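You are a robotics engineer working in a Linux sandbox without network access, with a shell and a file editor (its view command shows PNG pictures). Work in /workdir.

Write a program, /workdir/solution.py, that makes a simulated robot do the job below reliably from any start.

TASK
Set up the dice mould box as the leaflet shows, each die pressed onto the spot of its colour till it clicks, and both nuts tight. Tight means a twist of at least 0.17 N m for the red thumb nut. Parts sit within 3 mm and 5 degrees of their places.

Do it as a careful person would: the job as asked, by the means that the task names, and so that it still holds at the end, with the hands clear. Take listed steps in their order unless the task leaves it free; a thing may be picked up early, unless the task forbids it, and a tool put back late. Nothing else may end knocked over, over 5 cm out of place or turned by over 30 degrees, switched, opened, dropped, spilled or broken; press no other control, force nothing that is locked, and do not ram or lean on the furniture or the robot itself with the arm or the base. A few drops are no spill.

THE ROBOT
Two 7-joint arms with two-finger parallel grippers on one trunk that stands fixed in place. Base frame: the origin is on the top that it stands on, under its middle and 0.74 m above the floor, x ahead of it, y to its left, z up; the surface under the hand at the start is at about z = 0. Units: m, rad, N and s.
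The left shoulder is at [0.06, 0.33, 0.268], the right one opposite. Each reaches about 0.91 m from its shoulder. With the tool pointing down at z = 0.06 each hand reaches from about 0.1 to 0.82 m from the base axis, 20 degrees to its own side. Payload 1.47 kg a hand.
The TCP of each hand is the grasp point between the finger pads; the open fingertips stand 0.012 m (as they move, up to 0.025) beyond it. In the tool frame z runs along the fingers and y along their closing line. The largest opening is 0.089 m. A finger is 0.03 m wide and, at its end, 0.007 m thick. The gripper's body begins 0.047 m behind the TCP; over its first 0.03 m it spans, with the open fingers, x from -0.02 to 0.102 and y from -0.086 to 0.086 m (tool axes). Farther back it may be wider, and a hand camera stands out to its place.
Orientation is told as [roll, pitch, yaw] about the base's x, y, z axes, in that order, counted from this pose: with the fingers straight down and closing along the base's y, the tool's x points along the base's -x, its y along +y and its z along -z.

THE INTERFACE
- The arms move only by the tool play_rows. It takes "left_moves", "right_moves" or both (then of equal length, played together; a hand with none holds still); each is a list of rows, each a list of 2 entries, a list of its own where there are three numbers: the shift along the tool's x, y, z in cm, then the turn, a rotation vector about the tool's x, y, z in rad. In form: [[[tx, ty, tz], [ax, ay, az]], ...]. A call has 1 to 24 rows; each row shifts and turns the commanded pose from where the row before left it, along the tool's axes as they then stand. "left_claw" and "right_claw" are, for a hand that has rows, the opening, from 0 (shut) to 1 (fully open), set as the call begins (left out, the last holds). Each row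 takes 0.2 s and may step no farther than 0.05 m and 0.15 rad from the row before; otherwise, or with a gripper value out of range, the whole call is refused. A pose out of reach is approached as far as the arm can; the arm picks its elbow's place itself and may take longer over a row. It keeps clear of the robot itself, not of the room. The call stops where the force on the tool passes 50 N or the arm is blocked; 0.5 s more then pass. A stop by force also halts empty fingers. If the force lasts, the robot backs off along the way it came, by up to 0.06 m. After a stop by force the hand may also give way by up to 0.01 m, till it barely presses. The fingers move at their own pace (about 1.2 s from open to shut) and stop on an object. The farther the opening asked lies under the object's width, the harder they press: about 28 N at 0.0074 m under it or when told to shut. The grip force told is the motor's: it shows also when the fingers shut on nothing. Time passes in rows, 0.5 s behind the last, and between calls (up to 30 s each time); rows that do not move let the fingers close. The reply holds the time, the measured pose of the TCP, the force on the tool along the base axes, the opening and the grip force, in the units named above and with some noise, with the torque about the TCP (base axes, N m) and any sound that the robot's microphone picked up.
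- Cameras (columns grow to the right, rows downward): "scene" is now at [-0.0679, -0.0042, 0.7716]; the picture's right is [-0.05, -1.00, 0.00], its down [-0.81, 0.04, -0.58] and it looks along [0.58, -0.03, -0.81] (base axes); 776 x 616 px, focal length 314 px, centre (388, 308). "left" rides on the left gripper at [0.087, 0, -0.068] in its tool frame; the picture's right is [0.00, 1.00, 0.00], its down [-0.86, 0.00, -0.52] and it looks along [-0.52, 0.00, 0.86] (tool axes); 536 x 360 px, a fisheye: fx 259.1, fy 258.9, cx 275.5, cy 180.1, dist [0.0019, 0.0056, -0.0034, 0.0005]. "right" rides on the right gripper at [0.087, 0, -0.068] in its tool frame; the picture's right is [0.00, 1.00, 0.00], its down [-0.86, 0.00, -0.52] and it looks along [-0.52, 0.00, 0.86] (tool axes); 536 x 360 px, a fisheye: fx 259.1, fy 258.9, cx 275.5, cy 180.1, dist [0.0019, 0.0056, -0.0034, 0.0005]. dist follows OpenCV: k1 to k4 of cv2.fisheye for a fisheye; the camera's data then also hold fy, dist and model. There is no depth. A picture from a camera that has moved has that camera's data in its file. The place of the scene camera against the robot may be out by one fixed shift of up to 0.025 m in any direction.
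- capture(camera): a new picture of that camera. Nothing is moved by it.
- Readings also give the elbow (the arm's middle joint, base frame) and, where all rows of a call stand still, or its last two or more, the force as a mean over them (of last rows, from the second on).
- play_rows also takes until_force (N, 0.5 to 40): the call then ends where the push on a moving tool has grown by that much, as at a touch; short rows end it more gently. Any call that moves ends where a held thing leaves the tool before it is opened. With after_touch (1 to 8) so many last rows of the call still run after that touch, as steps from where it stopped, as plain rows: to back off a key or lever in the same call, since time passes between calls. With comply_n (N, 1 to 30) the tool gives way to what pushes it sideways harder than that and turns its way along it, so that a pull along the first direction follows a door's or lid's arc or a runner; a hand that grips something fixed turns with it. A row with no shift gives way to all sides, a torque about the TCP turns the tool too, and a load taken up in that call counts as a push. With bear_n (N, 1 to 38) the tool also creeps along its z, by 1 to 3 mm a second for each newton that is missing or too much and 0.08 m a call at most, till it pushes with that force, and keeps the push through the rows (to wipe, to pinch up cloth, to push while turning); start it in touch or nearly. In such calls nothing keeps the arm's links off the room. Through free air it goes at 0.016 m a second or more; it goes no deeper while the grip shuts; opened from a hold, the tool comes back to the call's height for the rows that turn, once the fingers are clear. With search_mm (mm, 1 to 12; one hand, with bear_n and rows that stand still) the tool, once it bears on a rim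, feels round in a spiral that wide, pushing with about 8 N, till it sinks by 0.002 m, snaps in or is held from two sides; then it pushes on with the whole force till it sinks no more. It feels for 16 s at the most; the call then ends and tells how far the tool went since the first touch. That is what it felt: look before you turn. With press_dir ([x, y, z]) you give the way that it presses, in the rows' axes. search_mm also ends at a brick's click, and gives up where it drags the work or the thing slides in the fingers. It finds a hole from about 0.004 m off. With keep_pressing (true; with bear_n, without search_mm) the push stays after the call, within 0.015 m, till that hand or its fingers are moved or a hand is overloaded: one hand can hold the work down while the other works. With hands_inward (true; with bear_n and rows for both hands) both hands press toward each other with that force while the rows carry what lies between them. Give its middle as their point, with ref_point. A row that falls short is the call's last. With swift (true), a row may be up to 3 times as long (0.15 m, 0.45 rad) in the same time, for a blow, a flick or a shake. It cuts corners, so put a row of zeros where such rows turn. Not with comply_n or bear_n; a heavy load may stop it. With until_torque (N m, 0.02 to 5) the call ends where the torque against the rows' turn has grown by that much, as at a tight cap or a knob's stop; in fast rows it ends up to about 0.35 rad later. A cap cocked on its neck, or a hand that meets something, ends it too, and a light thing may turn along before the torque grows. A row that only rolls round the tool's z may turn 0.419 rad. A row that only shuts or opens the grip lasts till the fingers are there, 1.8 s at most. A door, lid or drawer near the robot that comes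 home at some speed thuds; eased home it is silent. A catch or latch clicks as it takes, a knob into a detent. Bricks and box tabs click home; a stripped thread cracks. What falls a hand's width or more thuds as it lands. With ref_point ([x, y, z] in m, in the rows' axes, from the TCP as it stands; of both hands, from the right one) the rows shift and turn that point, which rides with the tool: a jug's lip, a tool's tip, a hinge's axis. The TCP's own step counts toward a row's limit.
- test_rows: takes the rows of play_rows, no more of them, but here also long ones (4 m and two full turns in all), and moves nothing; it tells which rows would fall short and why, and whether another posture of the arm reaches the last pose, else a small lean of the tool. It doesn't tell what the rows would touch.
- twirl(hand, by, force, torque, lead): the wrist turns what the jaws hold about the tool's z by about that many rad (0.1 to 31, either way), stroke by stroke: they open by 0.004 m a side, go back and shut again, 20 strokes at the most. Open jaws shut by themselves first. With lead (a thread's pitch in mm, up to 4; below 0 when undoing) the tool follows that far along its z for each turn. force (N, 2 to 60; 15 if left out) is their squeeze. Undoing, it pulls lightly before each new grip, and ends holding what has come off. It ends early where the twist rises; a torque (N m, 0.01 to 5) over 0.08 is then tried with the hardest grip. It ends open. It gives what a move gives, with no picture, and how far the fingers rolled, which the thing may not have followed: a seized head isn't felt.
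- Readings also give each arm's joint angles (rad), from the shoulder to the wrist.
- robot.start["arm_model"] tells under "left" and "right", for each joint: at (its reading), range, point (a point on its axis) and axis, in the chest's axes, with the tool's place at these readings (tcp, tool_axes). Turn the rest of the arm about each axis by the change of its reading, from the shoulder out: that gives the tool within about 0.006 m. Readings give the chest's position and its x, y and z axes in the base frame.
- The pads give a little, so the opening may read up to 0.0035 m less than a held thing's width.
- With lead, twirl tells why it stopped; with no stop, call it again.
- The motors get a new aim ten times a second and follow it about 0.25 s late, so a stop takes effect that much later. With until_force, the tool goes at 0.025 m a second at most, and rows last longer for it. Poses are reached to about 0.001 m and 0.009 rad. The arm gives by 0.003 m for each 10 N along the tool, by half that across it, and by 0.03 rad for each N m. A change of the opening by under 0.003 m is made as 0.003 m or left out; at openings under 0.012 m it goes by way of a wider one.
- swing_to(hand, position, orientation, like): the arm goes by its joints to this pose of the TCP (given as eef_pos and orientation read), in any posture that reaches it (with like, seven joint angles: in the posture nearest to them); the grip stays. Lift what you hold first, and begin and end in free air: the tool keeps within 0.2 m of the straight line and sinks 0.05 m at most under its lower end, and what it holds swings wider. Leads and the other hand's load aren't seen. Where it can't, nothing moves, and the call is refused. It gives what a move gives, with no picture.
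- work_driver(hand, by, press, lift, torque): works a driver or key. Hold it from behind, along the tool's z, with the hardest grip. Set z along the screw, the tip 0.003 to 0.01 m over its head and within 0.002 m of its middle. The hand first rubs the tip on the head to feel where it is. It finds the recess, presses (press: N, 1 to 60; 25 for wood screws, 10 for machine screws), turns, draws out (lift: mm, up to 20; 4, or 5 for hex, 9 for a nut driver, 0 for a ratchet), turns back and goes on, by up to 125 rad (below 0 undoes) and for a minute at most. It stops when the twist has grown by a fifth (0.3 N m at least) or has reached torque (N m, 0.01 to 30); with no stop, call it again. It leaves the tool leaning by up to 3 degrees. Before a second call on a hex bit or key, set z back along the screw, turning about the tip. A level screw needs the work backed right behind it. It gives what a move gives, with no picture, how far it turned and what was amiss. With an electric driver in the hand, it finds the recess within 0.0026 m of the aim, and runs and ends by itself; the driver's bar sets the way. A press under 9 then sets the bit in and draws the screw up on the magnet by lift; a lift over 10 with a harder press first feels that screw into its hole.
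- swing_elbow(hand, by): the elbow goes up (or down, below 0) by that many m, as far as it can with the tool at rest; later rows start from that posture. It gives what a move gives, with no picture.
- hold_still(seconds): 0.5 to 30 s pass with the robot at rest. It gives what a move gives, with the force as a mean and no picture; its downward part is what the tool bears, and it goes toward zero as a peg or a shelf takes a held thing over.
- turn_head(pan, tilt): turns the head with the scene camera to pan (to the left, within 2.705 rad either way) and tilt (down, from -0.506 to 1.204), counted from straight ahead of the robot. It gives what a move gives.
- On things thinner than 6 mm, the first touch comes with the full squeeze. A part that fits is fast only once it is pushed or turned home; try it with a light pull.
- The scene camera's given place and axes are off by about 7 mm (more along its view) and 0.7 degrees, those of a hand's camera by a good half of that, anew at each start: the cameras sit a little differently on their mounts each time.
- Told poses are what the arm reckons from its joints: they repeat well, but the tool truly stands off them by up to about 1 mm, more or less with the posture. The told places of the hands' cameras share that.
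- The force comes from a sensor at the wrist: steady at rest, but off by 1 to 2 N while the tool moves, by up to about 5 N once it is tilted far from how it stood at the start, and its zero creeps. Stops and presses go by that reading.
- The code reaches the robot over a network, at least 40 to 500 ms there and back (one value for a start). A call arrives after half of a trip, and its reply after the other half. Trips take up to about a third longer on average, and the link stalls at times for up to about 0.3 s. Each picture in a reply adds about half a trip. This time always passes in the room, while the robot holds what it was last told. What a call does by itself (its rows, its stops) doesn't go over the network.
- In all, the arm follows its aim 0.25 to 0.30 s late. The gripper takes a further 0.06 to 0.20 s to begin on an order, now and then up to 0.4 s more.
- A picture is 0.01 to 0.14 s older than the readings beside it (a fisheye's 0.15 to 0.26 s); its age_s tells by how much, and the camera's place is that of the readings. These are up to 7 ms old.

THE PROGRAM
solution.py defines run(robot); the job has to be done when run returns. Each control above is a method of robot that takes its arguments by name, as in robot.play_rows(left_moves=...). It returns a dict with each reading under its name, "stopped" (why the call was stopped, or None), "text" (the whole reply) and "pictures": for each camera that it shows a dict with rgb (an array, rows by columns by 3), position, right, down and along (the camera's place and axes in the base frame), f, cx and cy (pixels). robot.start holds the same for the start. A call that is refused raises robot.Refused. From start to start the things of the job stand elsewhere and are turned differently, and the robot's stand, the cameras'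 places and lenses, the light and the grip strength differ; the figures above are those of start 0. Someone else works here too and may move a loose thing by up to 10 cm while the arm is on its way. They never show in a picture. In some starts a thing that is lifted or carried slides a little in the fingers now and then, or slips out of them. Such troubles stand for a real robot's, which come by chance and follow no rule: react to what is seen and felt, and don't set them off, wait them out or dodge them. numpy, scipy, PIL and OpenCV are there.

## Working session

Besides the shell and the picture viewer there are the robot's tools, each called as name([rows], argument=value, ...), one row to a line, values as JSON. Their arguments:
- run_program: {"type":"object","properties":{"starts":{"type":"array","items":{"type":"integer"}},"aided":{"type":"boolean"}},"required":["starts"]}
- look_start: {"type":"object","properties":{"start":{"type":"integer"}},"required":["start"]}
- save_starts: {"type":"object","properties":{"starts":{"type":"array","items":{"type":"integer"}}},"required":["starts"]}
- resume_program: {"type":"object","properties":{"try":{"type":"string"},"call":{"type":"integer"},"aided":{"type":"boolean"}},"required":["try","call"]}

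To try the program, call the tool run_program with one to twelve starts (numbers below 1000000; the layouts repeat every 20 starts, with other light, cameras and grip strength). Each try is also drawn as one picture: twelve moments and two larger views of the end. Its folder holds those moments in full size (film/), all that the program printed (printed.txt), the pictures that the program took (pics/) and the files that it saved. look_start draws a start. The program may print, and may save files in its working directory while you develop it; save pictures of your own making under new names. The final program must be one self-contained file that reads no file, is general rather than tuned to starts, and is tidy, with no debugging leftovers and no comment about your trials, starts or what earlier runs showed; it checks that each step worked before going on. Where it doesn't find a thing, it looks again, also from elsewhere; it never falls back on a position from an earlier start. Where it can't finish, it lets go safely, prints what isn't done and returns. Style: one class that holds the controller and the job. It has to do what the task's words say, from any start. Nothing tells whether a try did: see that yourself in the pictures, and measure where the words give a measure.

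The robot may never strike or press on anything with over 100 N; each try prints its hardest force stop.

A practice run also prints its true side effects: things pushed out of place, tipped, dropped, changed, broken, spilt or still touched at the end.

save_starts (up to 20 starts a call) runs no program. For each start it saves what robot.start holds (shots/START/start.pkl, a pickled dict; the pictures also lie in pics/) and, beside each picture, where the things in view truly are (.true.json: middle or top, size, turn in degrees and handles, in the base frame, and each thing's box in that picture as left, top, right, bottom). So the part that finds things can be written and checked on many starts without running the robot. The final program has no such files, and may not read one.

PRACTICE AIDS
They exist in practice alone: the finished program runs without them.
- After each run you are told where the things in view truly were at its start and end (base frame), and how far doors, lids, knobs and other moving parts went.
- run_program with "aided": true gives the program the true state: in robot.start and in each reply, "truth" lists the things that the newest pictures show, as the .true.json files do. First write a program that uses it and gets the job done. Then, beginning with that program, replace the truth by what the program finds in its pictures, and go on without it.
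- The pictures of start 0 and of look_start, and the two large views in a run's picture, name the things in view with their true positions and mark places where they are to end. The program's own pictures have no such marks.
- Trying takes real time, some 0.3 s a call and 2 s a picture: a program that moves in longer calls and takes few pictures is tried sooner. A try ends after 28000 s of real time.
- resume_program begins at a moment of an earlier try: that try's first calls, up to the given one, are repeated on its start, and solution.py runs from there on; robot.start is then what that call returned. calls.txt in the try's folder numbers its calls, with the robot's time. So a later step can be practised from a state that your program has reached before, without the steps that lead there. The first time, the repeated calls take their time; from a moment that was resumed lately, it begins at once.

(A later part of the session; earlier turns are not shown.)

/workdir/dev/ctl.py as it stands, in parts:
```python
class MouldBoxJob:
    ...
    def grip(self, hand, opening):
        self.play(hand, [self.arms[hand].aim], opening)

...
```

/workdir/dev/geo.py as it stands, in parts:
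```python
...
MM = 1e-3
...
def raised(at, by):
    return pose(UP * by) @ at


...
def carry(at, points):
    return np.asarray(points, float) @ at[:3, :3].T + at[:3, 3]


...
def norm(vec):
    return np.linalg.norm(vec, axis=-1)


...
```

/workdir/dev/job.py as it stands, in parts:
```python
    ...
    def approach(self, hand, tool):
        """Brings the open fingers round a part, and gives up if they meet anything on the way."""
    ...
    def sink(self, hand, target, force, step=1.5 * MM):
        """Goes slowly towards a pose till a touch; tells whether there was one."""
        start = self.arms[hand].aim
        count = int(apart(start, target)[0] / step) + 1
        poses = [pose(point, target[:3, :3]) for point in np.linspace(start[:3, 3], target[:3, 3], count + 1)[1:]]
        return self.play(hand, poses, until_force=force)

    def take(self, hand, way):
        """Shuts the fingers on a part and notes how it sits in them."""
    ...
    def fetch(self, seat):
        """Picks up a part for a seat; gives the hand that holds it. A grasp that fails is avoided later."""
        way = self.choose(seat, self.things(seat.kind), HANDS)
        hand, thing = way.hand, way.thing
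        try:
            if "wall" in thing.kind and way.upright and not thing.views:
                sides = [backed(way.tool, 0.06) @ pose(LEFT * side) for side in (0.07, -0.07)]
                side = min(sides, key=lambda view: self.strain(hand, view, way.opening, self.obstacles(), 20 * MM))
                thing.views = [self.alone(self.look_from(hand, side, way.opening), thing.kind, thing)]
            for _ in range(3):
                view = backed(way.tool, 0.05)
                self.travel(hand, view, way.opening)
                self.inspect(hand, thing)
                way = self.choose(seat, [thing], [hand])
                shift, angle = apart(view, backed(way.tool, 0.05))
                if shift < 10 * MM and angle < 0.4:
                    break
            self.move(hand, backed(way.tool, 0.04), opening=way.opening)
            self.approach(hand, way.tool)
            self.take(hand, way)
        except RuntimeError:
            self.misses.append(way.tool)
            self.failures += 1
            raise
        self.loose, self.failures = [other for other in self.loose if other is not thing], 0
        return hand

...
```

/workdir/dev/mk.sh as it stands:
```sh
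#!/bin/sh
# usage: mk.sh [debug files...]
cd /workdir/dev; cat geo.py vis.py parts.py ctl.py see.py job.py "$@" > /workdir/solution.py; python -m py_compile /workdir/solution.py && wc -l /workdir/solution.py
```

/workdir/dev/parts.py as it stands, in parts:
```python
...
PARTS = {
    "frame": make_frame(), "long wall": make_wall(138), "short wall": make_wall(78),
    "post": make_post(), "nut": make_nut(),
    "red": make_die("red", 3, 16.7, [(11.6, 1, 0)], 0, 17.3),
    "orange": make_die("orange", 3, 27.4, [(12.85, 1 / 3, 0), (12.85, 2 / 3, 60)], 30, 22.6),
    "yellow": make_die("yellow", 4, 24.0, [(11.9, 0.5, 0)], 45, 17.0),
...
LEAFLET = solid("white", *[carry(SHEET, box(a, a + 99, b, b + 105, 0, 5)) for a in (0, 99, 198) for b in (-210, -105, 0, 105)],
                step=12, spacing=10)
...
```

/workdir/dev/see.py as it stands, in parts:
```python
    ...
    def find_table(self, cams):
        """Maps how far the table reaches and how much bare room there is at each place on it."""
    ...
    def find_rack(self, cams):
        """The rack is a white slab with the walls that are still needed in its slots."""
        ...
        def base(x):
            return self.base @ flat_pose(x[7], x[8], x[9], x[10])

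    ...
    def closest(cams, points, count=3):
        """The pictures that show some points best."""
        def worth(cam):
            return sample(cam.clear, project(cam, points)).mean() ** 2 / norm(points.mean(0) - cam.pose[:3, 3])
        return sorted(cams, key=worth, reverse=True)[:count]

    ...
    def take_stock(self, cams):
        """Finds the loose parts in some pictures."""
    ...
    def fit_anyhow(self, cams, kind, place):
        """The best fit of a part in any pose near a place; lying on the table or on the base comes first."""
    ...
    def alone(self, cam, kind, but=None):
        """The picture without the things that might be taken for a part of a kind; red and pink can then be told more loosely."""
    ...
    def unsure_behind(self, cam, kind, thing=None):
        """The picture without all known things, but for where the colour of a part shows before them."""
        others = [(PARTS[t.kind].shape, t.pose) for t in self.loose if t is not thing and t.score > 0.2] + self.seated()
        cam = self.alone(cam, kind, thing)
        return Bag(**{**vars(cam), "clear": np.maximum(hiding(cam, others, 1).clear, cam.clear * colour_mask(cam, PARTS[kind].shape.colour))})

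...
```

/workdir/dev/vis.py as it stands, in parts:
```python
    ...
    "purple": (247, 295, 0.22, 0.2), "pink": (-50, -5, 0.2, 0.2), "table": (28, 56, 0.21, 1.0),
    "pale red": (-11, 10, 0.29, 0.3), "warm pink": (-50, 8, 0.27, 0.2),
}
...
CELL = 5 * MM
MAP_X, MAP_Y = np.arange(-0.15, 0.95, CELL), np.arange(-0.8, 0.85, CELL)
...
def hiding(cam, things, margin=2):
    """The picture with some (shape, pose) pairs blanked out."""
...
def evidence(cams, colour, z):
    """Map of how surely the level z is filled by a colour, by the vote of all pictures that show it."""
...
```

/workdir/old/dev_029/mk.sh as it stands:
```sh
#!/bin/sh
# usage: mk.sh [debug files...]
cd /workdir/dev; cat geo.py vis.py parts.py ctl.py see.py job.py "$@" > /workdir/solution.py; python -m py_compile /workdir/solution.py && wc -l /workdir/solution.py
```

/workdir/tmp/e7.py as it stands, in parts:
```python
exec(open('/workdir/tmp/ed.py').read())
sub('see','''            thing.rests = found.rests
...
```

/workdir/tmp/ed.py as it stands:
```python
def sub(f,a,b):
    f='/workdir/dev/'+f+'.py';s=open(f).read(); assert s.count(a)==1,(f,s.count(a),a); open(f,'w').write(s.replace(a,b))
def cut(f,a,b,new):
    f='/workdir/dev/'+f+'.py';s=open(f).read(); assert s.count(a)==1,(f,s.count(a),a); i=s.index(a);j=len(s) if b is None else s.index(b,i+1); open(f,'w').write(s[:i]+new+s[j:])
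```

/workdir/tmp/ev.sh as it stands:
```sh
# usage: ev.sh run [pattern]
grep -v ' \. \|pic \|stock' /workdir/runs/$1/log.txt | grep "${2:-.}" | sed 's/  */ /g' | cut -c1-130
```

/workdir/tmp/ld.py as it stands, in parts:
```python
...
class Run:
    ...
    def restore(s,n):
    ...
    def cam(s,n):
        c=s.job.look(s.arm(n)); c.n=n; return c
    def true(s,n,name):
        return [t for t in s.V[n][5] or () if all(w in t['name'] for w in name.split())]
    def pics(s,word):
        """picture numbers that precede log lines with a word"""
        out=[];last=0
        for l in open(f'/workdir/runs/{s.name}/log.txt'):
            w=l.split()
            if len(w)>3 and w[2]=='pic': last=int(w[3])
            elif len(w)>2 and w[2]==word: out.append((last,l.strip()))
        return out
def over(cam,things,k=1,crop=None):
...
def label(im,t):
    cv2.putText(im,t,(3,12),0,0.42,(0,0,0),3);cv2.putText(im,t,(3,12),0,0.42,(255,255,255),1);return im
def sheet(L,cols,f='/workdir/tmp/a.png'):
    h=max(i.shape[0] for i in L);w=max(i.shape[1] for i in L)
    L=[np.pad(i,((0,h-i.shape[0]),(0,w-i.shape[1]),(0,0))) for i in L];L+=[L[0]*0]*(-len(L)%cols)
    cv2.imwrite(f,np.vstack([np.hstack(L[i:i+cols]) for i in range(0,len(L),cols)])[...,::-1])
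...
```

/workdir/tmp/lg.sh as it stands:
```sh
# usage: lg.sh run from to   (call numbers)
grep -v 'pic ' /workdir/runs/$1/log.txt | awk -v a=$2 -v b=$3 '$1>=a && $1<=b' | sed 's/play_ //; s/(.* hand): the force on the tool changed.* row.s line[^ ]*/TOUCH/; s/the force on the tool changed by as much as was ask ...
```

```bash
cd /workdir && sh tmp/ev.sh 030_start85 "hunt\|!! fill\|set_down" | sed -n '/^2022/,/^2228/p'; sh tmp/lg.sh 030_start85 2009 2022 170; sh tmp/lg.sh 030_start85 2120 2131 170; grep -A0 "stock" runs/030_start85/log.txt | sed -n '3,12p' | cut -c1-220
```

```text
2022 3378.2 !! fill stopped in row 1 (left hand): the held thing left the tool; the commanded pose is now the measured one
2071 3438.3 hunt short wall 
2120 3534.4 hunt -> False
2130 3551.2 !! fill stopped in row 1 (left hand): the force on the tool passed its limit at 59 N (the readings are from after the 
2179 3610.2 hunt short wall 
2228 3705.8 hunt -> False
2009 3355.1 . r 2 [609.3 -6. 118.6] F [ 0.4 -0.1 -0.3] w0.0 
2009 3355.1 fill short wall
2011 3360.1 . r 18 [ 304.2 -536.5 338.9] F [ 0.6 -0.3 0. ] w0.0 q0.1,-0.7,-0.6,2.2,-0.3,1.5
2012 3362.3 . swing r 0 [ 306.3 -535.5 339.4] F [ 0.5 -0.1 0.4] w0.0 q-0.7,-0.5,-0.0,2.2,-0.0,1.5
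2013 3362.3 choose short wall left False 6.7 [439. 218. 24.] open 66
2014 3365.3 . swing l 0 [366.6 240.2 360. ] F [0.2 0.9 0.4] w0.0 q0.3,-0.5,0.0,2.1,0.0,1.5
2016 3368.9 . l 8 _claw=0.74 [439.1 218.9 74.4] F [0.2 0.8 0.7] w65.9 
2018 3370.2 inspect short wall 0.87 [-0.1 -0. -0.1] truth [ 0.1 -0.5 0.2]
2019 3370.2 choose short wall left False 6.1 [438.9 217.9 23.8] open 66
2020 3372.5 . l 1 _claw=0.74 [438.8 218.1 64.5] F [0.1 0.7 0.5] w65.9 
2021 3375.9 . l 13 force=5 [439.3 217.7 24. ] F [0.1 0.7 0.4] w65.9 
2022 3378.2 . l 1 _claw=0 [441.1 220.9 28.5] F [-1.1 2.1 6.2] w0.0 row 1 (left hand): the held thing left the tool; the commanded pose is now the measured one 
2022 3378.2 !! fill row 1 (left hand): the held thing left the tool; the commanded pose is now the measured one
2022 3378.2 free_hands
2120 3534.4 . r 15 [ 304.9 -536.2 339.5] F [ 1.2 -0.5 0.2] w59.6 q-0.7,-0.5,-0.0,2.2,0.0,1.5
2120 3534.4 hunt -> False
2120 3534.4 fill short wall
2121 3534.4 choose short wall left False 6.7 [361.7 216.6 24. ] open 66
2122 3539.0 . swing l 0 [359.8 217.4 360.4] F [0.2 0.6 0.6] w59.9 q0.4,-0.5,0.0,2.1,0.0,1.5
2124 3542.1 . l 8 _claw=0.74 [362. 217.6 73.8] F [0.1 0.7 0.6] w65.9 
2126 3543.4 inspect short wall 0.86 [-0.2 0.2 -0.3] truth [0.5 0.2 0.4]
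2127 3543.4 choose short wall left False 6.2 [361.6 216.8 23.6] open 66
2128 3545.6 . l 1 _claw=0.74 [361.8 217.1 63.6] F [0.1 0.8 0.6] w65.9 
2129 3549.1 . l 13 force=5 [361.3 216.9 23.5] F [0.1 0.7 0.7] w65.9 
2130 3551.2 . l 1 _claw=0 [363.5 216.2 29. ] F [-0.1 0.8 1.5] w19.6 row 1 (left hand): the force on the tool passed its limit at 59 N (the readings are from after the 
2130 3551.2 !! fill row 1 (left hand): the force on the tool passed its limit at 59 N (the readings are from after the stop); the commanded pose is now the measured one
2130 3551.2 free_hands
 256  396.2   stock frame [ 327 -319    5] 0.78 z1.0 | long wall [516 192  30] 0.70 z1.0 | long wall [571 191  30] 0.54 z1.0 | short wall [516 326  29] 0.75 z1.0 | short wall [572 326  30] 0.43 z1.0 | post [358  24  28] 
--
 878 1489.2   stock frame [ 327 -319    5] 0.79 z1.0 | short wall [571 326  30] 0.44 z1.0 | short wall [517 328  30] 0.00 z1.0 | nut [420 110   7] 0.94 z1.0 | nut [302 320   7] 0.83 z1.0
--
1006 1701.3       stock frame [ 327 -319    5] 0.78 z1.0 | short wall [ 395 -151    2] 0.86 z0.0 | short wall [573 158  30] 0.00 z1.0 | nut [420 110   7] 0.94 z1.0 | nut [302 320   7] 0.83 z1.0
--
1099 1847.8   stock frame [ 327 -319    5] 0.78 z1.0 | short wall [ 394 -151    2] 0.88 z0.0 | short wall [517 328  30] 0.00 z1.0 | nut [420 110   7] 0.94 z1.0 | nut [302 320   7] 0.85 z1.0
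--
1212 2035.8   stock frame [ 327 -319    5] 0.78 z1.0 | short wall [ 394 -151    2] 0.89 z0.0 | short wall [519 328  30] 0.00 z1.0 | nut [420 110   7] 0.92 z1.0 | nut [302 320   7] 0.83 z1.0
--
```

```bash
cd /workdir && sed -i 's/"warm pink": (-50, 8, 0.27, 0.2)/"warm pink": (-50, 13, 0.24, 0.2)/' dev/vis.py; grep -h -B1 "_claw=0 " runs/02*/log.txt runs/030*/log.txt | grep -A1 " 2[0-9]\.[0-9 ]\] F.*w\(6[45]\|5[78]\)" | grep -v "^--" | sed 's/  */ /g' | cut -c1-150; sh tmp/lg.sh 030_start85 1262 1296 150
```

```text
1270 2145.5 . play_ l 13 force=5 [ 394.7 -110.8 24. ] F [0.2 0.6 0.8] w65.5 
1271 2147.7 . play_ l 1 _claw=0 [ 394.8 -110.9 24.5] F [0.1 0.5 0.9] w49.2 
1618 2728.5 . play_ r 13 force=5 [ 461.9 -181.6 23.1] F [0.3 0.4 0.5] w65.5 
1619 2730.8 . play_ r 1 _claw=0 [ 461.9 -181.5 23.3] F [0.4 0.5 0.5] w49.6 
2021 3375.9 . play_ l 13 force=5 [439.3 217.7 24. ] F [0.1 0.7 0.4] w65.9 
2022 3378.2 . play_ l 1 _claw=0 [441.1 220.9 28.5] F [-1.1 2.1 6.2] w0.0 stopped in row 1 (left hand): the held thing left the tool; the commanded pos
2129 3549.1 . play_ l 13 force=5 [361.3 216.9 23.5] F [0.1 0.7 0.7] w65.9 
2130 3551.2 . play_ l 1 _claw=0 [363.5 216.2 29. ] F [-0.1 0.8 1.5] w19.6 stopped in row 1 (left hand): the force on the tool passed its limit at 59 N
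2237 3720.3 . play_ l 13 force=5 [363.1 198.3 23.5] F [0.2 0.9 0.7] w65.9 
2238 3722.5 . play_ l 1 _claw=0 [363.1 198.3 23.7] F [0.1 0.9 0.8] w49.6 
2579 4284.1 . play_ l 13 force=5 [ 336.1 -154.7 23.6] F [0.3 1.1 0.3] w65.9 
2580 4286.6 . play_ l 1 _claw=0 [ 338. -155.7 28. ] F [0.3 2.6 6.6] w0.0 
1262 2129.9 choose short wall left False 7.3 [ 395. -111.9 24.3] open 66
1263 2135.3 . swing l 0 [252.7 74.5 360.1] F [0.2 0.9 0.6] w59.6 q0.9,-0.5,0.0,2.1,0.0,1.5
1265 2138.5 . l 10 _claw=0.74 [ 394.2 -112.5 74.2] F [0. 0.6 0.9] w65.5 
1267 2139.9 inspect short wall 0.80 [-0.6 0.8 -0.4] truth [0.1 0.1 0.1]
1268 2139.9 choose short wall left False 6.0 [ 394.6 -111.1 23.9] open 66
1269 2142.1 . l 1 _claw=0.74 [ 394.5 -111.1 64.6] F [0.1 0.7 0.7] w65.5 
1270 2145.5 . l 13 force=5 [ 394.7 -110.8 24. ] F [0.2 0.6 0.8] w65.5 
1271 2147.7 . l 1 _claw=0 [ 394.8 -110.9 24.5] F [0.1 0.5 0.9] w49.2 
1271 2147.7 meeting ('2.3', array([379.7, -34. , 89.6]), array([-0. , -0.7, -0.7])) cpu 0.8
1271 2147.7 hand_over left 
1273 2155.5 . l 24 [329.6 -86.7 120.1] F [-0.7 0.8 0.6] w49.2 q0.9,0.2,-0.0,2.2,0.6,0.7
1274 2161.3 . l 24 [379.7 -33.4 104.7] F [0.1 0.6 0.4] w49.2 q0.8,0.1,-0.1,2.4,1.5,0.6
1275 2162.3 . l 1 [379.8 -33.3 90.2] F [0. 0.5 0. ] w49.2 
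1277 2163.6 load short wall 1 True 0.85 [ -0. -0.2 -0. -1.1 -32.6 2.5] truth [-0.1 1.2 1.3]
1278 2166.3 . swing r 0 [ 377.8 -289.1 359.2] F [ 0.8 0. -0.1] w59.6 q0.1,-0.5,0.0,2.2,0.0,1.5
1280 2170.0 . r 12 _claw=0.18 [ 342.3 -118.1 141.7] F [-0.3 -0.1 -0.3] w15.5 
1281 2171.0 . r 1 [ 341.8 -100.8 124. ] F [-0.4 0.2 0.1] w15.5 
1283 2172.4 load short wall 2 True 0.64 [-0.1 -0. -0.3 6.6 1.6 1.7]|0.65 [-0.1 -0. -0.3 6.8 5.9 1.5]|0.41 [ 0.1 -0. -6. -2. 13.1 1.1] truth [-0.1 0.1 
1284 2174.2 . r 1 [340.6 -93. 117.9] F [-0.2 0. -0.1] w15.5 
1285 2175.3 . r 1 [341.8 -92.3 117.2] F [ 0. 0.1 -0.2] w15.5 
1286 2176.3 . r 1 [341.9 -93.6 118.4] F [-0.4 0. -0.1] w15.5 
1287 2177.4 . r 1 [341.2 -92.5 117.2] F [0. 0.3 0. ] w15.5 
1288 2179.9 . r 8 force=5 [340.6 -74.5 99.7] F [-0.3 0. 0.1] w15.5 
1289 2181.5 . r 1 _claw=0 [340.9 -74.6 99.7] F [-0.1 0.2 0.1] w4.1 
1290 2183.0 . l 1 _claw=0.69 [379.8 -33.6 89.7] F [-0.3 0.6 0.3] w60.7 
1291 2184.8 . l 4 [380.6 2. 124.6] F [-0.1 0.5 0.1] w60.7 
1293 2190.9 . l 24 [316.5 454.7 307.5] F [1. 0.4 0.1] w60.7 q0.3,-0.9,-0.6,2.4,-0.3,1.5
1294 2193.0 . l 6 [304.9 535.5 340.4] F [0.4 0.6 0.3] w60.7 
1295 2195.2 . swing l 0 [305.1 535.4 340.1] F [0.4 0.5 0.5] w60.7 q-0.7,-0.5,-0.0,2.2,-0.0,1.5
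1295 2195.2 put_in right short wall
```

```bash
cd /workdir && python - <<'E'
exec(open('/workdir/tmp/ed.py').read())
sub('job','''            self.approach(hand, way.tool)
            self.take(hand, way)
''','''            self.approach(hand, way.tool)
            if carry(thing.pose, PARTS[thing.kind].shape.points)[:, 2].max() < 6 * MM:
                self.grip(hand, way.width + 5 * MM)
                self.sink(hand, raised(self.arms[hand].aim, -3 * MM), 2, 0.7 * MM)
            self.take(hand, way)
''')
E
sh dev/mk.sh dbg.py; sed -n '1p;828,832p;2010,2012p' runs/030_start85/calls.txt | cut -c1-150; sh tmp/lg.sh 030_start85 878 928 120 | grep -v "claw=0.67\| . [lr] 24"
```

```text
1894 /workdir/solution.py
1 1.5 s play_rows
828 1427.9 s play_rows
829 1429.1 s play_rows
830 1429.4 s test_rows
831 1431.1 s play_rows
832 1431.5 s test_rows
2010 3355.6 s test_rows
2011 3360.1 s play_rows
2012 3362.3 s swing_to
 878 1489.2 . r 1 [ 305.8 -535.4 340.4] F [ 0.1 -0.1 -0.3] w0.0 
 878 1489.2 base True 0.53 [ 0.3 -0.6 -0. ] 4.0
 878 1489.2 stock frame [ 327 -319 5] 0.79 z1.0 | short wall [571 326 30] 0.44 z1.0 | short wall [517 328 30] 0.00 z1.0 
 878 1489.2 hunt short wall 
 879 1495.0 . swing l 0 [364.5 232.4 359.9] F [0.6 0.5 0.7] w0.0 q0.3,-0.5,0.0,2.2,0.0,1.5
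 894 1522.0 . l 15 [306.1 535.9 339.9] F [0.6 0.6 0.5] w59.6 q0.2,-0.7,-0.6,2.2,-0.4,1.6
 895 1524.9 . swing l 0 [305.2 536.2 340.7] F [0.4 0.4 0.6] w59.6 q-0.7,-0.5,-0.0,2.2,-0.0,1.5
 896 1528.8 . swing l 0 [370.9 252.9 360.1] F [0.6 0.6 0.6] w59.6 q0.2,-0.5,0.0,2.1,0.0,1.5
 911 1554.8 . l 14 [304.3 536.5 339.9] F [0.8 0.4 0.7] w59.6 q0.1,-0.7,-0.6,2.2,-0.3,1.5
 912 1556.8 . swing l 0 [305.2 535.2 340. ] F [0.6 0.5 0.7] w59.6 q-0.7,-0.5,-0.0,2.2,-0.0,1.5
 927 1584.0 . r 15 [ 306.2 -535.1 339.9] F [ 0.2 -0.3 -0.5] w59.9 q-0.6,-0.5,-0.1,2.2,-0.1,1.5
 927 1584.0 hunt -> False
 927 1584.0 fill short wall
 928 1584.0 choose short wall left True 4.5 [571.1 325.7 65.4] open 20
```

```bash
cd /workdir && ls runs | tail -70 | tr '\n' ' '; ls tmp | tr '\n' ' '; grep -l "views" tmp/*.py dev/*.py
```

```text
014_start16 014_start18 014_start19 014_start2 014_start3 014_start5 014_start7 015_start0 015_start11 015_start18 015_start5 016_start5 017_start18 018_start0 018_start11 018_start14 018_start18 018_start3 018_start5 019_start0 019_start11 019_start14 019_start18 020_start18 021_start11 022_start11 022_start18 022_start4 022_start6 022_start8 022_start9 023_start6 024_start6 025_start18 026_start21 026_start22 026_start23 026_start25 026_start27 026_start38 027_start30 027_start32 027_start33 027_start35 027_start37 027_start39 028_start20 028_start24 028_start26 028_start28 028_start29 028_start31 028_start34 028_start36 028_start42 028_start43 028_start58 028_start59 029_start40 029_start46 029_start48 029_start54 029_start56 029_start78 030_start81 030_start83 030_start85 030_start87 030_start91 030_start99 a.png b.png ba.py ba0.pkl c1.py col.py e1.py e2.py e3.py e4.py e5.py e6.py e7.py e8.py ed.py ev.sh f2.py fitdice.py ld.py leaf.py lg.sh m.py m0.png m10.png mk2.sh mo0.txt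 mo11.txt mo14.txt mo16.txt mo18.txt mo19.txt mo2.txt mo3.txt mo5.txt mo7.txt mock.py mock0 mock11 mock14 mock16 mock18 mock19 mock2 mock3 mock5 mock7 mont.py o0.txt o1.txt o2.txt off.py p1.py p2.py pr.py q1.py q10.py q2.py q3.py q4.py q5.py q6.py q7.py q8.py q9.py sb.sh sol_015.py sol_019.py stat.py sw.py sw2.py t1.py t2.py t3.py t4.py t5.py t6.py t7.py t8.py t9.py u1.py u2.py u3.py u4.py u5.py u6.py u7.py u8.py v.py w1.pkl w1.py w2.py w3.py w4.py w5.py w6.py w7.py w8.py world0.pkl world11.pkl world14.pkl world16.pkl world18.pkl world19.pkl world2.pkl world3.pkl world5.pkl world7.pkl x1.py x2.py y1.py y2.py y3.py y4.py y5.py y6.py y7.py y8.py z1.py z10.py z11.py z12.py z13.py z14.py z15.py z16.py z17.py z18.py z2.py z3.py z4.py z5.py z6.py z7.py z8.py z9.py tmp/ld.py
tmp/off.py
tmp/p2.py
tmp/sol_015.py
tmp/sol_019.py
tmp/w4.py
tmp/y5.py
tmp/y6.py
tmp/z18.py
tmp/z5.py
dev/dbg.py
dev/job.py
dev/see.py
dev/vis.py
```

```bash
cd /workdir && cat > tmp/t1.py <<'E'
exec(open('/workdir/tmp/ld.py').read())
r=Run('030_start85'); L=[]; kind='short wall'
H=[n for n,l in r.pics('hunt') if 'short wall' in l]; print(H)
for n0 in (H[0],H[3],H[-1]):
    j=r.restore(n0+1); far=[r.cam(m) for m in range(n0-9,n0+1)]
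    j.find_table(far); j.find_rack(far); j.take_stock(far)
    part=PARTS[kind]
    shape, blur = part.shape, min(norm(part.shape.points - part.middle).max() / 3, 0.015) / CELL
    views = [j.alone(hiding(cam, [(LEAFLET, j.leaflet)]), kind) for cam in far]
    levels = np.arange(0.006, 0.08, 0.012)
    maps = np.array([cv2.GaussianBlur(evidence(views, shape.colour, z), (0, 0), blur) for z in levels])*j.table
    T=[np.array(t['centre']) for m in range(n0-9,n0+1) for t in r.true(m,kind)]
    t=min(T,key=lambda p:norm(p-j.base[:3,3])); print('true',t*1e3)
    for _ in range(3):
        k,a,b=np.unravel_index(maps.argmax(), maps.shape); place=np.array([MAP_X[a], MAP_Y[b], levels[k]]); print(place*1e3,'%.2f'%maps[k,a,b])
        maps[:, max(a - 8, 0):a + 9, max(b - 8, 0):b + 9] = 0
        if _==0: first=place
    near=[j.unsure_behind(c,kind) for c in [r.cam(m) for m in range(n0+1,n0+4)]+j.closest(far,first[None],1)]
    f=j.fit_anyhow(near,kind,first); print('fit %.2f'%f.score,carry(f.pose,part.middle)*1e3)
    L+=[label(over(c,[(shape,f.pose)],2,(t,100)),str(c.n)) for c in near]
sheet(L,4)
E
OMP_NUM_THREADS=1 timeout 400 python tmp/t1.py
```

```text
[99, 122, 141, 160, 184, 203, 222, 246, 265, 312, 332, 356, 375, 394, 414, 438, 457, 476, 500, 519]
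true [599. -44.  59.]
[600. -40.  66.] 0.58
[600. -85.  30.] 0.29
[ 440. -690.   78.] 0.24
fit 0.47 [598.7 -45.6  58.7]
true [588. -49.  38.]
[595. -60.   6.] 0.80
[590. -15.  78.] 0.33
[550. -60.  66.] 0.29
fit 0.51 [588.3 -48.9  35.9]
true [588. -50.  38.]
[595. -60.   6.] 0.82
[550. -50.  66.] 0.35
[595. -15.  78.] 0.32
fit 0.33 [587.2 -48.9  35. ]
```

View /workdir/tmp/a.png

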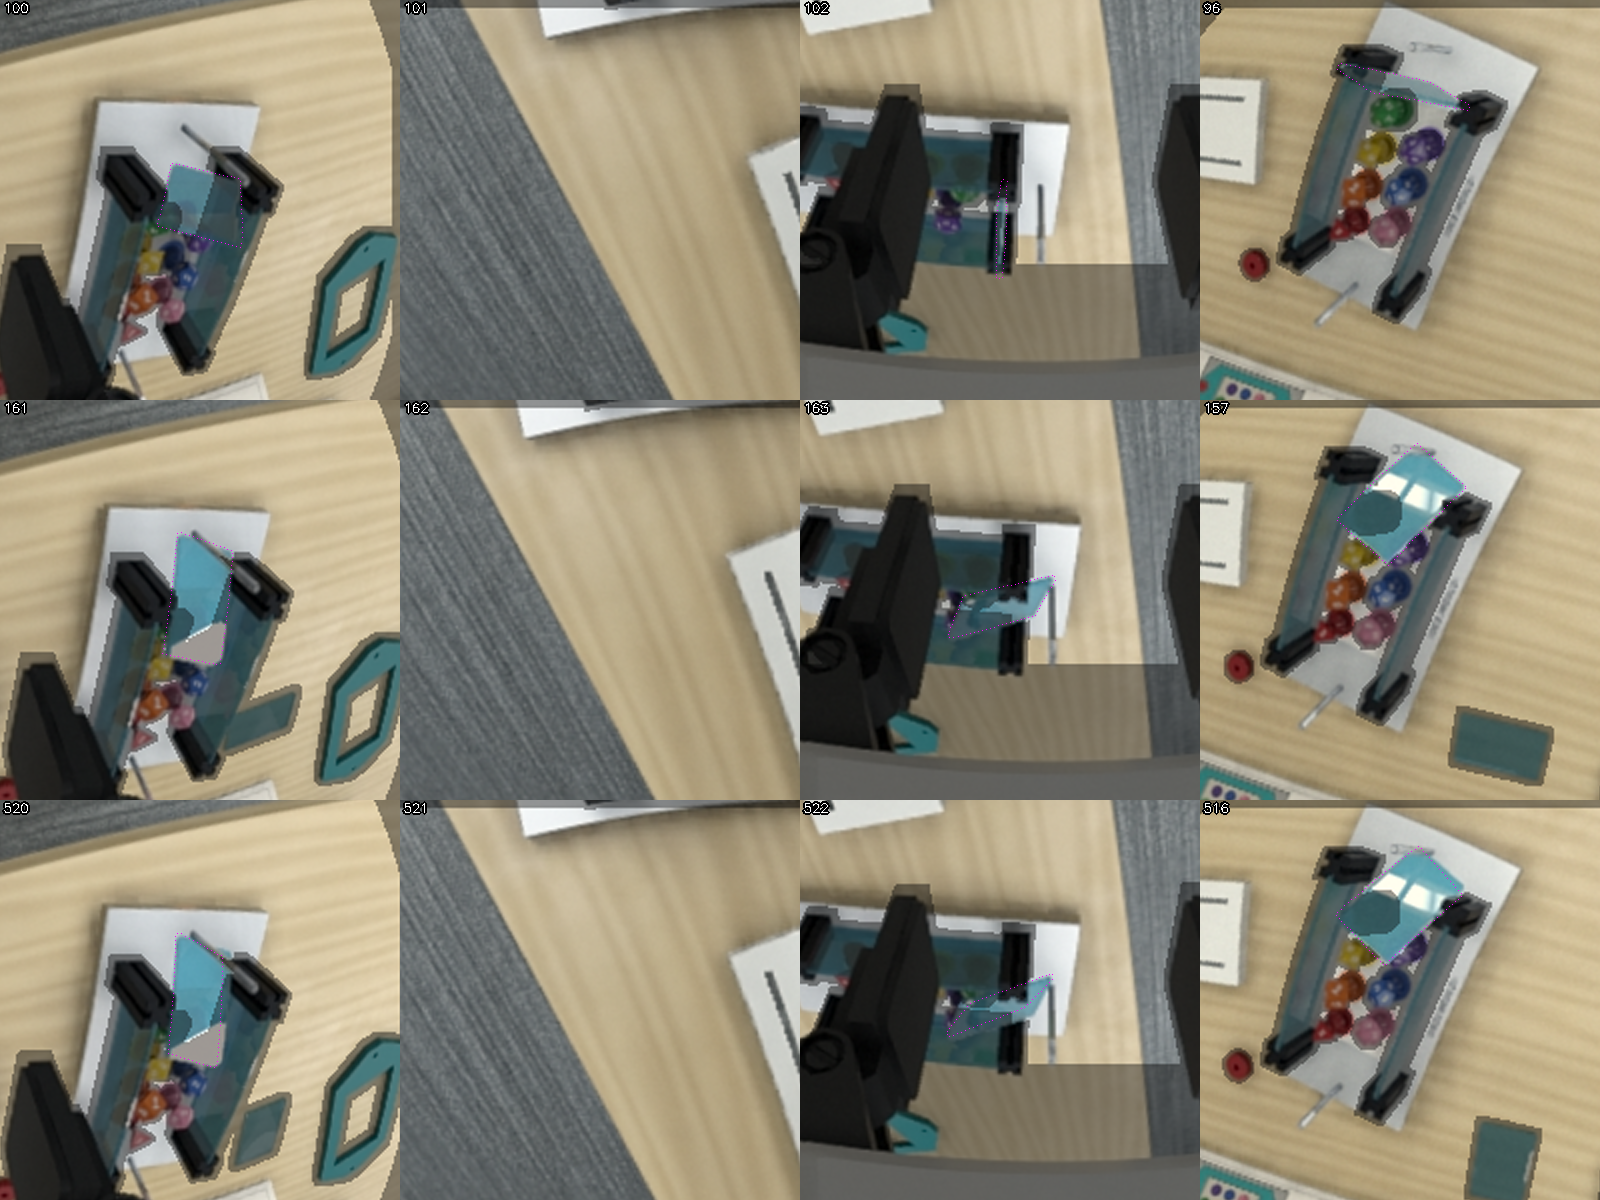

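run_program(starts=[85,80,82,84,86,88], aided=true)

```text
start 85: the program ran to its end; ended at 1887 s after 942 calls; force stops 0; side effects: none; picture: runs/031_start85/film.png
truly, at the start (base frame, m): mould base middle [0.528, -0.033, 0.044], turned -15.0 degrees; grooved post middle [0.358, 0.024, 0.029], turned -33.0 degrees; grooved post middle [0.431, 0.348, 0.029], turned -70.0 degrees; grooved post middle [0.63, 0.317, 0.029], turned 59.0 degrees; grooved post middle [0.428, 0.169, 0.029], turned -105.0 degrees; long acrylic wall middle [0.515, 0.191, 0.03], turned 90.0 degrees; long acrylic wall middle [0.571, 0.191, 0.03], turned 90.0 degrees; short acrylic wall middle [0.515, 0.326, 0.03], turned 90.0 degrees; short acrylic wall middle [0.571, 0.326, 0.03], turned 90.0 degrees; clamp frame middle [0.326, -0.319, 0.005], turned 11.0 degrees; red four-sided die middle [0.421, -0.168, 0.006], turned 4.0 degrees; orange six-sided die middle [0.53, -0.245, 0.01], turned 35.0 degrees; yellow eight-sided die middle [0.339, -0.118, 0.009], turned -33.0 degrees; green ten-sided die middle [0.633, -0.28, 0.01], turned -176.0 degrees; pink percentile die middle [0.495, -0.17, 0.01], turned -95.0 degrees; blue twelve-sided die middle [0.629, -0.436, 0.01], turned -83.0 degrees
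truly, at the end (base frame, m): mould base middle [0.524, -0.031, 0.044], turned -15.0 degrees; grooved post middle [0.609, -0.008, 0.035], turned -15.0 degrees; grooved post middle [0.585, -0.094, 0.036], turned -105.0 degrees; grooved post middle [0.44, -0.055, 0.036], turned 75.0 degrees; grooved post middle [0.464, 0.032, 0.035], turned -15.0 degrees; long acrylic wall middle [0.537, 0.012, 0.039], turned 165.0 degrees; long acrylic wall middle [0.513, -0.075, 0.039], turned 165.0 degrees; short acrylic wall middle [0.597, -0.052, 0.039], turned 75.0 degrees; short acrylic wall middle [0.453, -0.013, 0.039], turned 75.0 degrees; clamp frame middle [0.525, -0.032, 0.069], turned -15.0 degrees; red four-sided die middle [0.484, 0.0, 0.03], turned -67.0 degrees; orange six-sided die middle [0.514, -0.01, 0.035], turned 102.0 degrees; yellow eight-sided die middle [0.545, -0.018, 0.033], turned 117.0 degrees; green ten-sided die middle [0.576, -0.026, 0.033], turned 158.0 degrees; pink percentile die middle [0.487, -0.038, 0.033], turned -161.0 degrees; blue twelve-sided die middle [0.52, -0.047, 0.033], turned -10.0 degrees
Setback: stopped in row 6 (left hand): the held thing left the tool; the commanded pose is now the measured one
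Setback: stopped in row 3 (left hand): the held thing left the tool; the commanded pose is now the measured one
Setback: the blue part is not where it was
Done.
t=1887 calls=942 pics=109 cpu=87 mem=377

start 80: the program ran to its end; ended at 2958 s after 1819 calls; force stops 0; side effects: none; picture: runs/031_start80/film.png
truly, at the start (base frame, m): mould base middle [0.526, 0.01, 0.044], turned -150.0 degrees; grooved post middle [0.364, 0.166, 0.029], turned 78.0 degrees; grooved post middle [0.596, 0.255, 0.029], turned -12.0 degrees; grooved post middle [0.338, 0.214, 0.029], turned 29.0 degrees; grooved post middle [0.541, 0.184, 0.029], turned -93.0 degrees; long acrylic wall middle [0.433, 0.275, 0.03], turned 89.0 degrees; long acrylic wall middle [0.489, 0.274, 0.03], turned 89.0 degrees; short acrylic wall middle [0.436, 0.41, 0.03], turned 89.0 degrees; short acrylic wall middle [0.492, 0.409, 0.03], turned 89.0 degrees; clamp frame middle [0.435, -0.3, 0.005], turned 88.0 degrees; red four-sided die middle [0.336, -0.128, 0.006], turned 6.0 degrees; orange six-sided die middle [0.613, -0.339, 0.01], turned -174.0 degrees; yellow eight-sided die middle [0.528, -0.232, 0.009], turned 177.0 degrees; green ten-sided die middle [0.664, -0.368, 0.01], turned -130.0 degrees; pink percentile die middle [0.552, -0.325, 0.01], turned -15.0 degrees; blue twelve-sided die middle [0.566, -0.173, 0.01], turned 177.0 degrees
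truly, at the end (base frame, m): mould base middle [0.526, 0.01, 0.044], turned -150.0 degrees; grooved post middle [0.483, -0.066, 0.036], turned 30.0 degrees; grooved post middle [0.568, 0.087, 0.036], turned -60.0 degrees; grooved post middle [0.613, 0.009, 0.036], turned 29.0 degrees; grooved post middle [0.438, 0.012, 0.036], turned -150.0 degrees; long acrylic wall middle [0.504, 0.05, 0.039], turned 30.0 degrees; long acrylic wall middle [0.547, -0.029, 0.039], turned -150.0 degrees; short acrylic wall middle [0.411, 0.411, 0.013], turned 89.0 degrees; short acrylic wall middle [0.462, -0.028, 0.039], turned -60.0 degrees; clamp frame middle [0.435, -0.3, 0.005], turned 88.0 degrees; red four-sided die middle [0.577, 0.02, 0.03], turned -81.0 degrees; orange six-sided die middle [0.548, 0.003, 0.035], turned -138.0 degrees; yellow eight-sided die middle [0.521, -0.013, 0.033], turned -34.0 degrees; green ten-sided die middle [0.493, -0.029, 0.033], turned -126.0 degrees; pink percentile die middle [0.547, 0.041, 0.033], turned -114.0 degrees; blue twelve-sided die middle [0.518, 0.024, 0.033], turned 153.0 degrees
Setback: the fingers did not get the purple part
Setback: stopped in row 5 (left hand): the held thing left the tool; the commanded pose is now the measured one
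Setback: no short wall part is in reach
Setback: no short wall part is in reach
Setback: the fingers met something
Setback: no short wall part is in reach
Setback: no short wall part is in reach
Setback: no short wall part is in reach
Setback: no short wall part is in reach
Setback: no short wall part is in reach
Setback: no short wall part is in reach
Setback: no short wall part is in reach
Setback: the short wall part is not where it was
Setback: no short wall part is in reach
Setback: no short wall part is in reach
Setback: no short wall part is in reach
Setback: no short wall part is in reach
Setback: no short wall part is in reach
Setback: no short wall part is in reach
Setback: the fingers met something
Not done: the short wall part, the frame part, the nut part, the nut part, tightening the nuts.
t=2958 calls=1819 pics=316 cpu=197 mem=377

start 82: the program ran to its end; ended at 1899 s after 859 calls; force stops 0; side effects: none; picture: runs/031_start82/film.png
truly, at the start (base frame, m): mould base middle [0.496, -0.063, 0.044], turned 91.0 degrees; grooved post middle [0.56, -0.264, 0.029], turned -177.0 degrees; grooved post middle [0.601, 0.204, 0.029], turned 7.0 degrees; grooved post middle [0.328, 0.24, 0.029], turned -8.0 degrees; grooved post middle [0.615, -0.003, 0.029], turned 78.0 degrees; long acrylic wall middle [0.445, 0.194, 0.03], turned 89.0 degrees; long acrylic wall middle [0.501, 0.193, 0.03], turned 89.0 degrees; short acrylic wall middle [0.447, 0.329, 0.03], turned 89.0 degrees; short acrylic wall middle [0.503, 0.328, 0.03], turned 89.0 degrees; clamp frame middle [0.415, -0.357, 0.005], turned 88.0 degrees; red four-sided die middle [0.571, -0.438, 0.006], turned 96.0 degrees; orange six-sided die middle [0.619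, -0.527, 0.01], turned 57.0 degrees; yellow eight-sided die middle [0.638, -0.12, 0.009], turned -31.0 degrees; green ten-sided die middle [0.628, 0.059, 0.01], turned 57.0 degrees; pink percentile die middle [0.513, -0.255, 0.01], turned -54.0 degrees; blue twelve-sided die middle [0.613, -0.299, 0.01], turned -118.0 degrees
truly, at the end (base frame, m): mould base middle [0.493, -0.062, 0.044], turned 91.0 degrees; grooved post middle [0.54, -0.136, 0.036], turned -179.0 degrees; grooved post middle [0.537, 0.014, 0.036], turned 1.0 degrees; grooved post middle [0.45, -0.138, 0.035], turned -89.0 degrees; grooved post middle [0.447, 0.012, 0.035], turned -179.0 degrees; long acrylic wall middle [0.449, -0.064, 0.039], turned -89.0 degrees; long acrylic wall middle [0.539, -0.061, 0.039], turned 91.0 degrees; short acrylic wall middle [0.495, -0.137, 0.039], turned 1.0 degrees; short acrylic wall middle [0.493, 0.013, 0.039], turned -179.0 degrees; clamp frame middle [0.494, -0.062, 0.069], turned -89.0 degrees; red four-sided die middle [0.478, -0.111, 0.03], turned -136.0 degrees; orange six-sided die middle [0.476, -0.078, 0.035], turned 59.0 degrees; yellow eight-sided die middle [0.475, -0.046, 0.033], turned -153.0 degrees; green ten-sided die middle [0.474, -0.014, 0.033], turned -156.0 degrees; pink percentile die middle [0.51, -0.096, 0.033], turned 143.0 degrees; blue twelve-sided die middle [0.509, -0.062, 0.033], turned 36.0 degrees
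Done.
t=1899 calls=859 pics=88 cpu=76 mem=377

start 84: the program ran to its end; ended at 1806 s after 817 calls; force stops 0; side effects: none; picture: runs/031_start84/film.png
truly, at the start (base frame, m): mould base middle [0.443, -0.1, 0.044], turned -166.0 degrees; grooved post middle [0.479, 0.116, 0.029], turned 5.0 degrees; grooved post middle [0.634, -0.004, 0.029], turned -3.0 degrees; grooved post middle [0.443, 0.032, 0.029], turned -2.0 degrees; grooved post middle [0.444, 0.185, 0.029], turned -61.0 degrees; long acrylic wall middle [0.574, 0.162, 0.03], turned 95.0 degrees; long acrylic wall middle [0.63, 0.167, 0.03], turned 95.0 degrees; short acrylic wall middle [0.563, 0.297, 0.03], turned 95.0 degrees; short acrylic wall middle [0.619, 0.301, 0.03], turned 95.0 degrees; clamp frame middle [0.327, -0.337, 0.005], turned -162.0 degrees; red four-sided die middle [0.628, -0.072, 0.006], turned -58.0 degrees; orange six-sided die middle [0.614, -0.124, 0.01], turned 139.0 degrees; yellow eight-sided die middle [0.517, -0.297, 0.009], turned 134.0 degrees; green ten-sided die middle [0.669, -0.228, 0.01], turned -85.0 degrees; pink percentile die middle [0.577, -0.533, 0.01], turned 132.0 degrees; blue twelve-sided die middle [0.589, -0.228, 0.01], turned -145.0 degrees
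truly, at the end (base frame, m): mould base middle [0.44, -0.099, 0.044], turned -166.0 degrees; grooved post middle [0.501, -0.037, 0.035], turned -76.0 degrees; grooved post middle [0.524, -0.124, 0.035], turned 104.0 degrees; grooved post middle [0.378, -0.161, 0.035], turned 14.0 degrees; grooved post middle [0.356, -0.074, 0.036], turned -166.0 degrees; long acrylic wall middle [0.452, -0.142, 0.039], turned 14.0 degrees; long acrylic wall middle [0.429, -0.056, 0.039], turned 14.0 degrees; short acrylic wall middle [0.367, -0.118, 0.039], turned -76.0 degrees; short acrylic wall middle [0.512, -0.081, 0.039], turned 104.0 degrees; clamp frame middle [0.44, -0.098, 0.069], turned -166.0 degrees; red four-sided die middle [0.492, -0.103, 0.03], turned -82.0 degrees; orange six-sided die middle [0.46, -0.112, 0.035], turned 147.0 degrees; yellow eight-sided die middle [0.429, -0.12, 0.033], turned -49.0 degrees; green ten-sided die middle [0.398, -0.128, 0.033], turned -141.0 degrees; pink percentile die middle [0.469, -0.075, 0.033], turned -71.0 degrees; blue twelve-sided die middle [0.436, -0.083, 0.033], turned 137.0 degrees
Done.
t=1806 calls=817 pics=85 cpu=67 mem=375

start 86: the program ran to its end; ended at 1732 s after 892 calls; force stops 0; side effects: none; picture: runs/031_start86/film.png
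truly, at the start (base frame, m): mould base middle [0.499, -0.043, 0.044], turned 90.0 degrees; grooved post middle [0.615, 0.089, 0.029], turned -156.0 degrees; grooved post middle [0.596, 0.15, 0.029], turned 165.0 degrees; grooved post middle [0.652, 0.267, 0.029], turned -140.0 degrees; grooved post middle [0.598, 0.29, 0.029], turned 176.0 degrees; long acrylic wall middle [0.459, 0.221, 0.03], turned 86.0 degrees; long acrylic wall middle [0.515, 0.218, 0.03], turned 86.0 degrees; short acrylic wall middle [0.467, 0.356, 0.03], turned 86.0 degrees; short acrylic wall middle [0.523, 0.353, 0.03], turned 86.0 degrees; clamp frame middle [0.427, -0.304, 0.005], turned 91.0 degrees; red four-sided die middle [0.599, -0.199, 0.006], turned -137.0 degrees; orange six-sided die middle [0.627, -0.431, 0.01], turned 8.0 degrees; yellow eight-sided die middle [0.628, -0.254, 0.009], turned 30.0 degrees; green ten-sided die middle [0.579, -0.346, 0.01], turned -31.0 degrees; pink percentile die middle [0.543, -0.515, 0.01], turned -8.0 degrees; blue twelve-sided die middle [0.377, -0.125, 0.01], turned 112.0 degrees
truly, at the end (base frame, m): mould base middle [0.495, -0.042, 0.044], turned 89.0 degrees; grooved post middle [0.451, 0.034, 0.036], turned -90.0 degrees; grooved post middle [0.449, -0.117, 0.035], turned 89.0 degrees; grooved post middle [0.539, -0.118, 0.035], turned -91.0 degrees; grooved post middle [0.541, 0.033, 0.035], turned 179.0 degrees; long acrylic wall middle [0.54, -0.043, 0.039], turned 89.0 degrees; long acrylic wall middle [0.45, -0.041, 0.039], turned 89.0 degrees; short acrylic wall middle [0.495, -0.117, 0.039], turned -1.0 degrees; short acrylic wall middle [0.496, 0.033, 0.039], turned 179.0 degrees; clamp frame middle [0.496, -0.042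, 0.069], turned -91.0 degrees; red four-sided die middle [0.478, -0.09, 0.03], turned -140.0 degrees; orange six-sided die middle [0.477, -0.058, 0.035], turned 103.0 degrees; yellow eight-sided die middle [0.477, -0.026, 0.033], turned -154.0 degrees; green ten-sided die middle [0.478, 0.006, 0.033], turned -146.0 degrees; pink percentile die middle [0.511, -0.076, 0.033], turned 128.0 degrees; blue twelve-sided die middle [0.511, -0.042, 0.033], turned 91.0 degrees
Setback: the arm was blocked short of its way
Done.
t=1732 calls=892 pics=99 cpu=73 mem=376

start 88: the program ran to its end; ended at 1807 s after 874 calls; force stops 0; side effects: none; picture: runs/031_start88/film.png
truly, at the start (base frame, m): mould base middle [0.438, 0.02, 0.044], turned 176.0 degrees; grooved post middle [0.261, 0.4, 0.029], turned -171.0 degrees; grooved post middle [0.6, 0.56, 0.029], turned -173.0 degrees; grooved post middle [0.355, 0.185, 0.029], turned -159.0 degrees; grooved post middle [0.646, 0.492, 0.029], turned -59.0 degrees; long acrylic wall middle [0.451, 0.323, 0.03], turned 109.0 degrees; long acrylic wall middle [0.504, 0.341, 0.03], turned 109.0 degrees; short acrylic wall middle [0.407, 0.451, 0.03], turned 109.0 degrees; short acrylic wall middle [0.46, 0.469, 0.03], turned 109.0 degrees; clamp frame middle [0.404, -0.22, 0.005], turned 102.0 degrees; red four-sided die middle [0.52, -0.134, 0.006], turned -140.0 degrees; orange six-sided die middle [0.516, 0.134, 0.01], turned -91.0 degrees; yellow eight-sided die middle [0.558, -0.393, 0.009], turned 179.0 degrees; green ten-sided die middle [0.574, -0.128, 0.01], turned -3.0 degrees; pink percentile die middle [0.652, -0.172, 0.01], turned -89.0 degrees; blue twelve-sided die middle [0.608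, -0.005, 0.01], turned 153.0 degrees
truly, at the end (base frame, m): mould base middle [0.432, 0.022, 0.044], turned 176.0 degrees; grooved post middle [0.51, 0.062, 0.035], turned 176.0 degrees; grooved post middle [0.361, 0.073, 0.036], turned 176.0 degrees; grooved post middle [0.354, -0.017, 0.035], turned 176.0 degrees; grooved post middle [0.504, -0.028, 0.035], turned -94.0 degrees; long acrylic wall middle [0.429, -0.023, 0.039], turned 176.0 degrees; long acrylic wall middle [0.436, 0.067, 0.039], turned 175.0 degrees; short acrylic wall middle [0.357, 0.027, 0.039], turned 86.0 degrees; short acrylic wall middle [0.507, 0.016, 0.039], turned 86.0 degrees; clamp frame middle [0.432, 0.023, 0.069], turned -4.0 degrees; red four-sided die middle [0.479, 0.002, 0.03], turned -56.0 degrees; orange six-sided die middle [0.447, 0.003, 0.035], turned 9.0 degrees; yellow eight-sided die middle [0.415, 0.006, 0.033], turned -68.0 degrees; green ten-sided die middle [0.383, 0.008, 0.033], turned -163.0 degrees; pink percentile die middle [0.467, 0.036, 0.033], turned -75.0 degrees; blue twelve-sided die middle [0.433, 0.038, 0.033], turned 60.0 degrees
Setback: the fingers met something
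Done.
t=1807 calls=874 pics=97 cpu=72 mem=378
```

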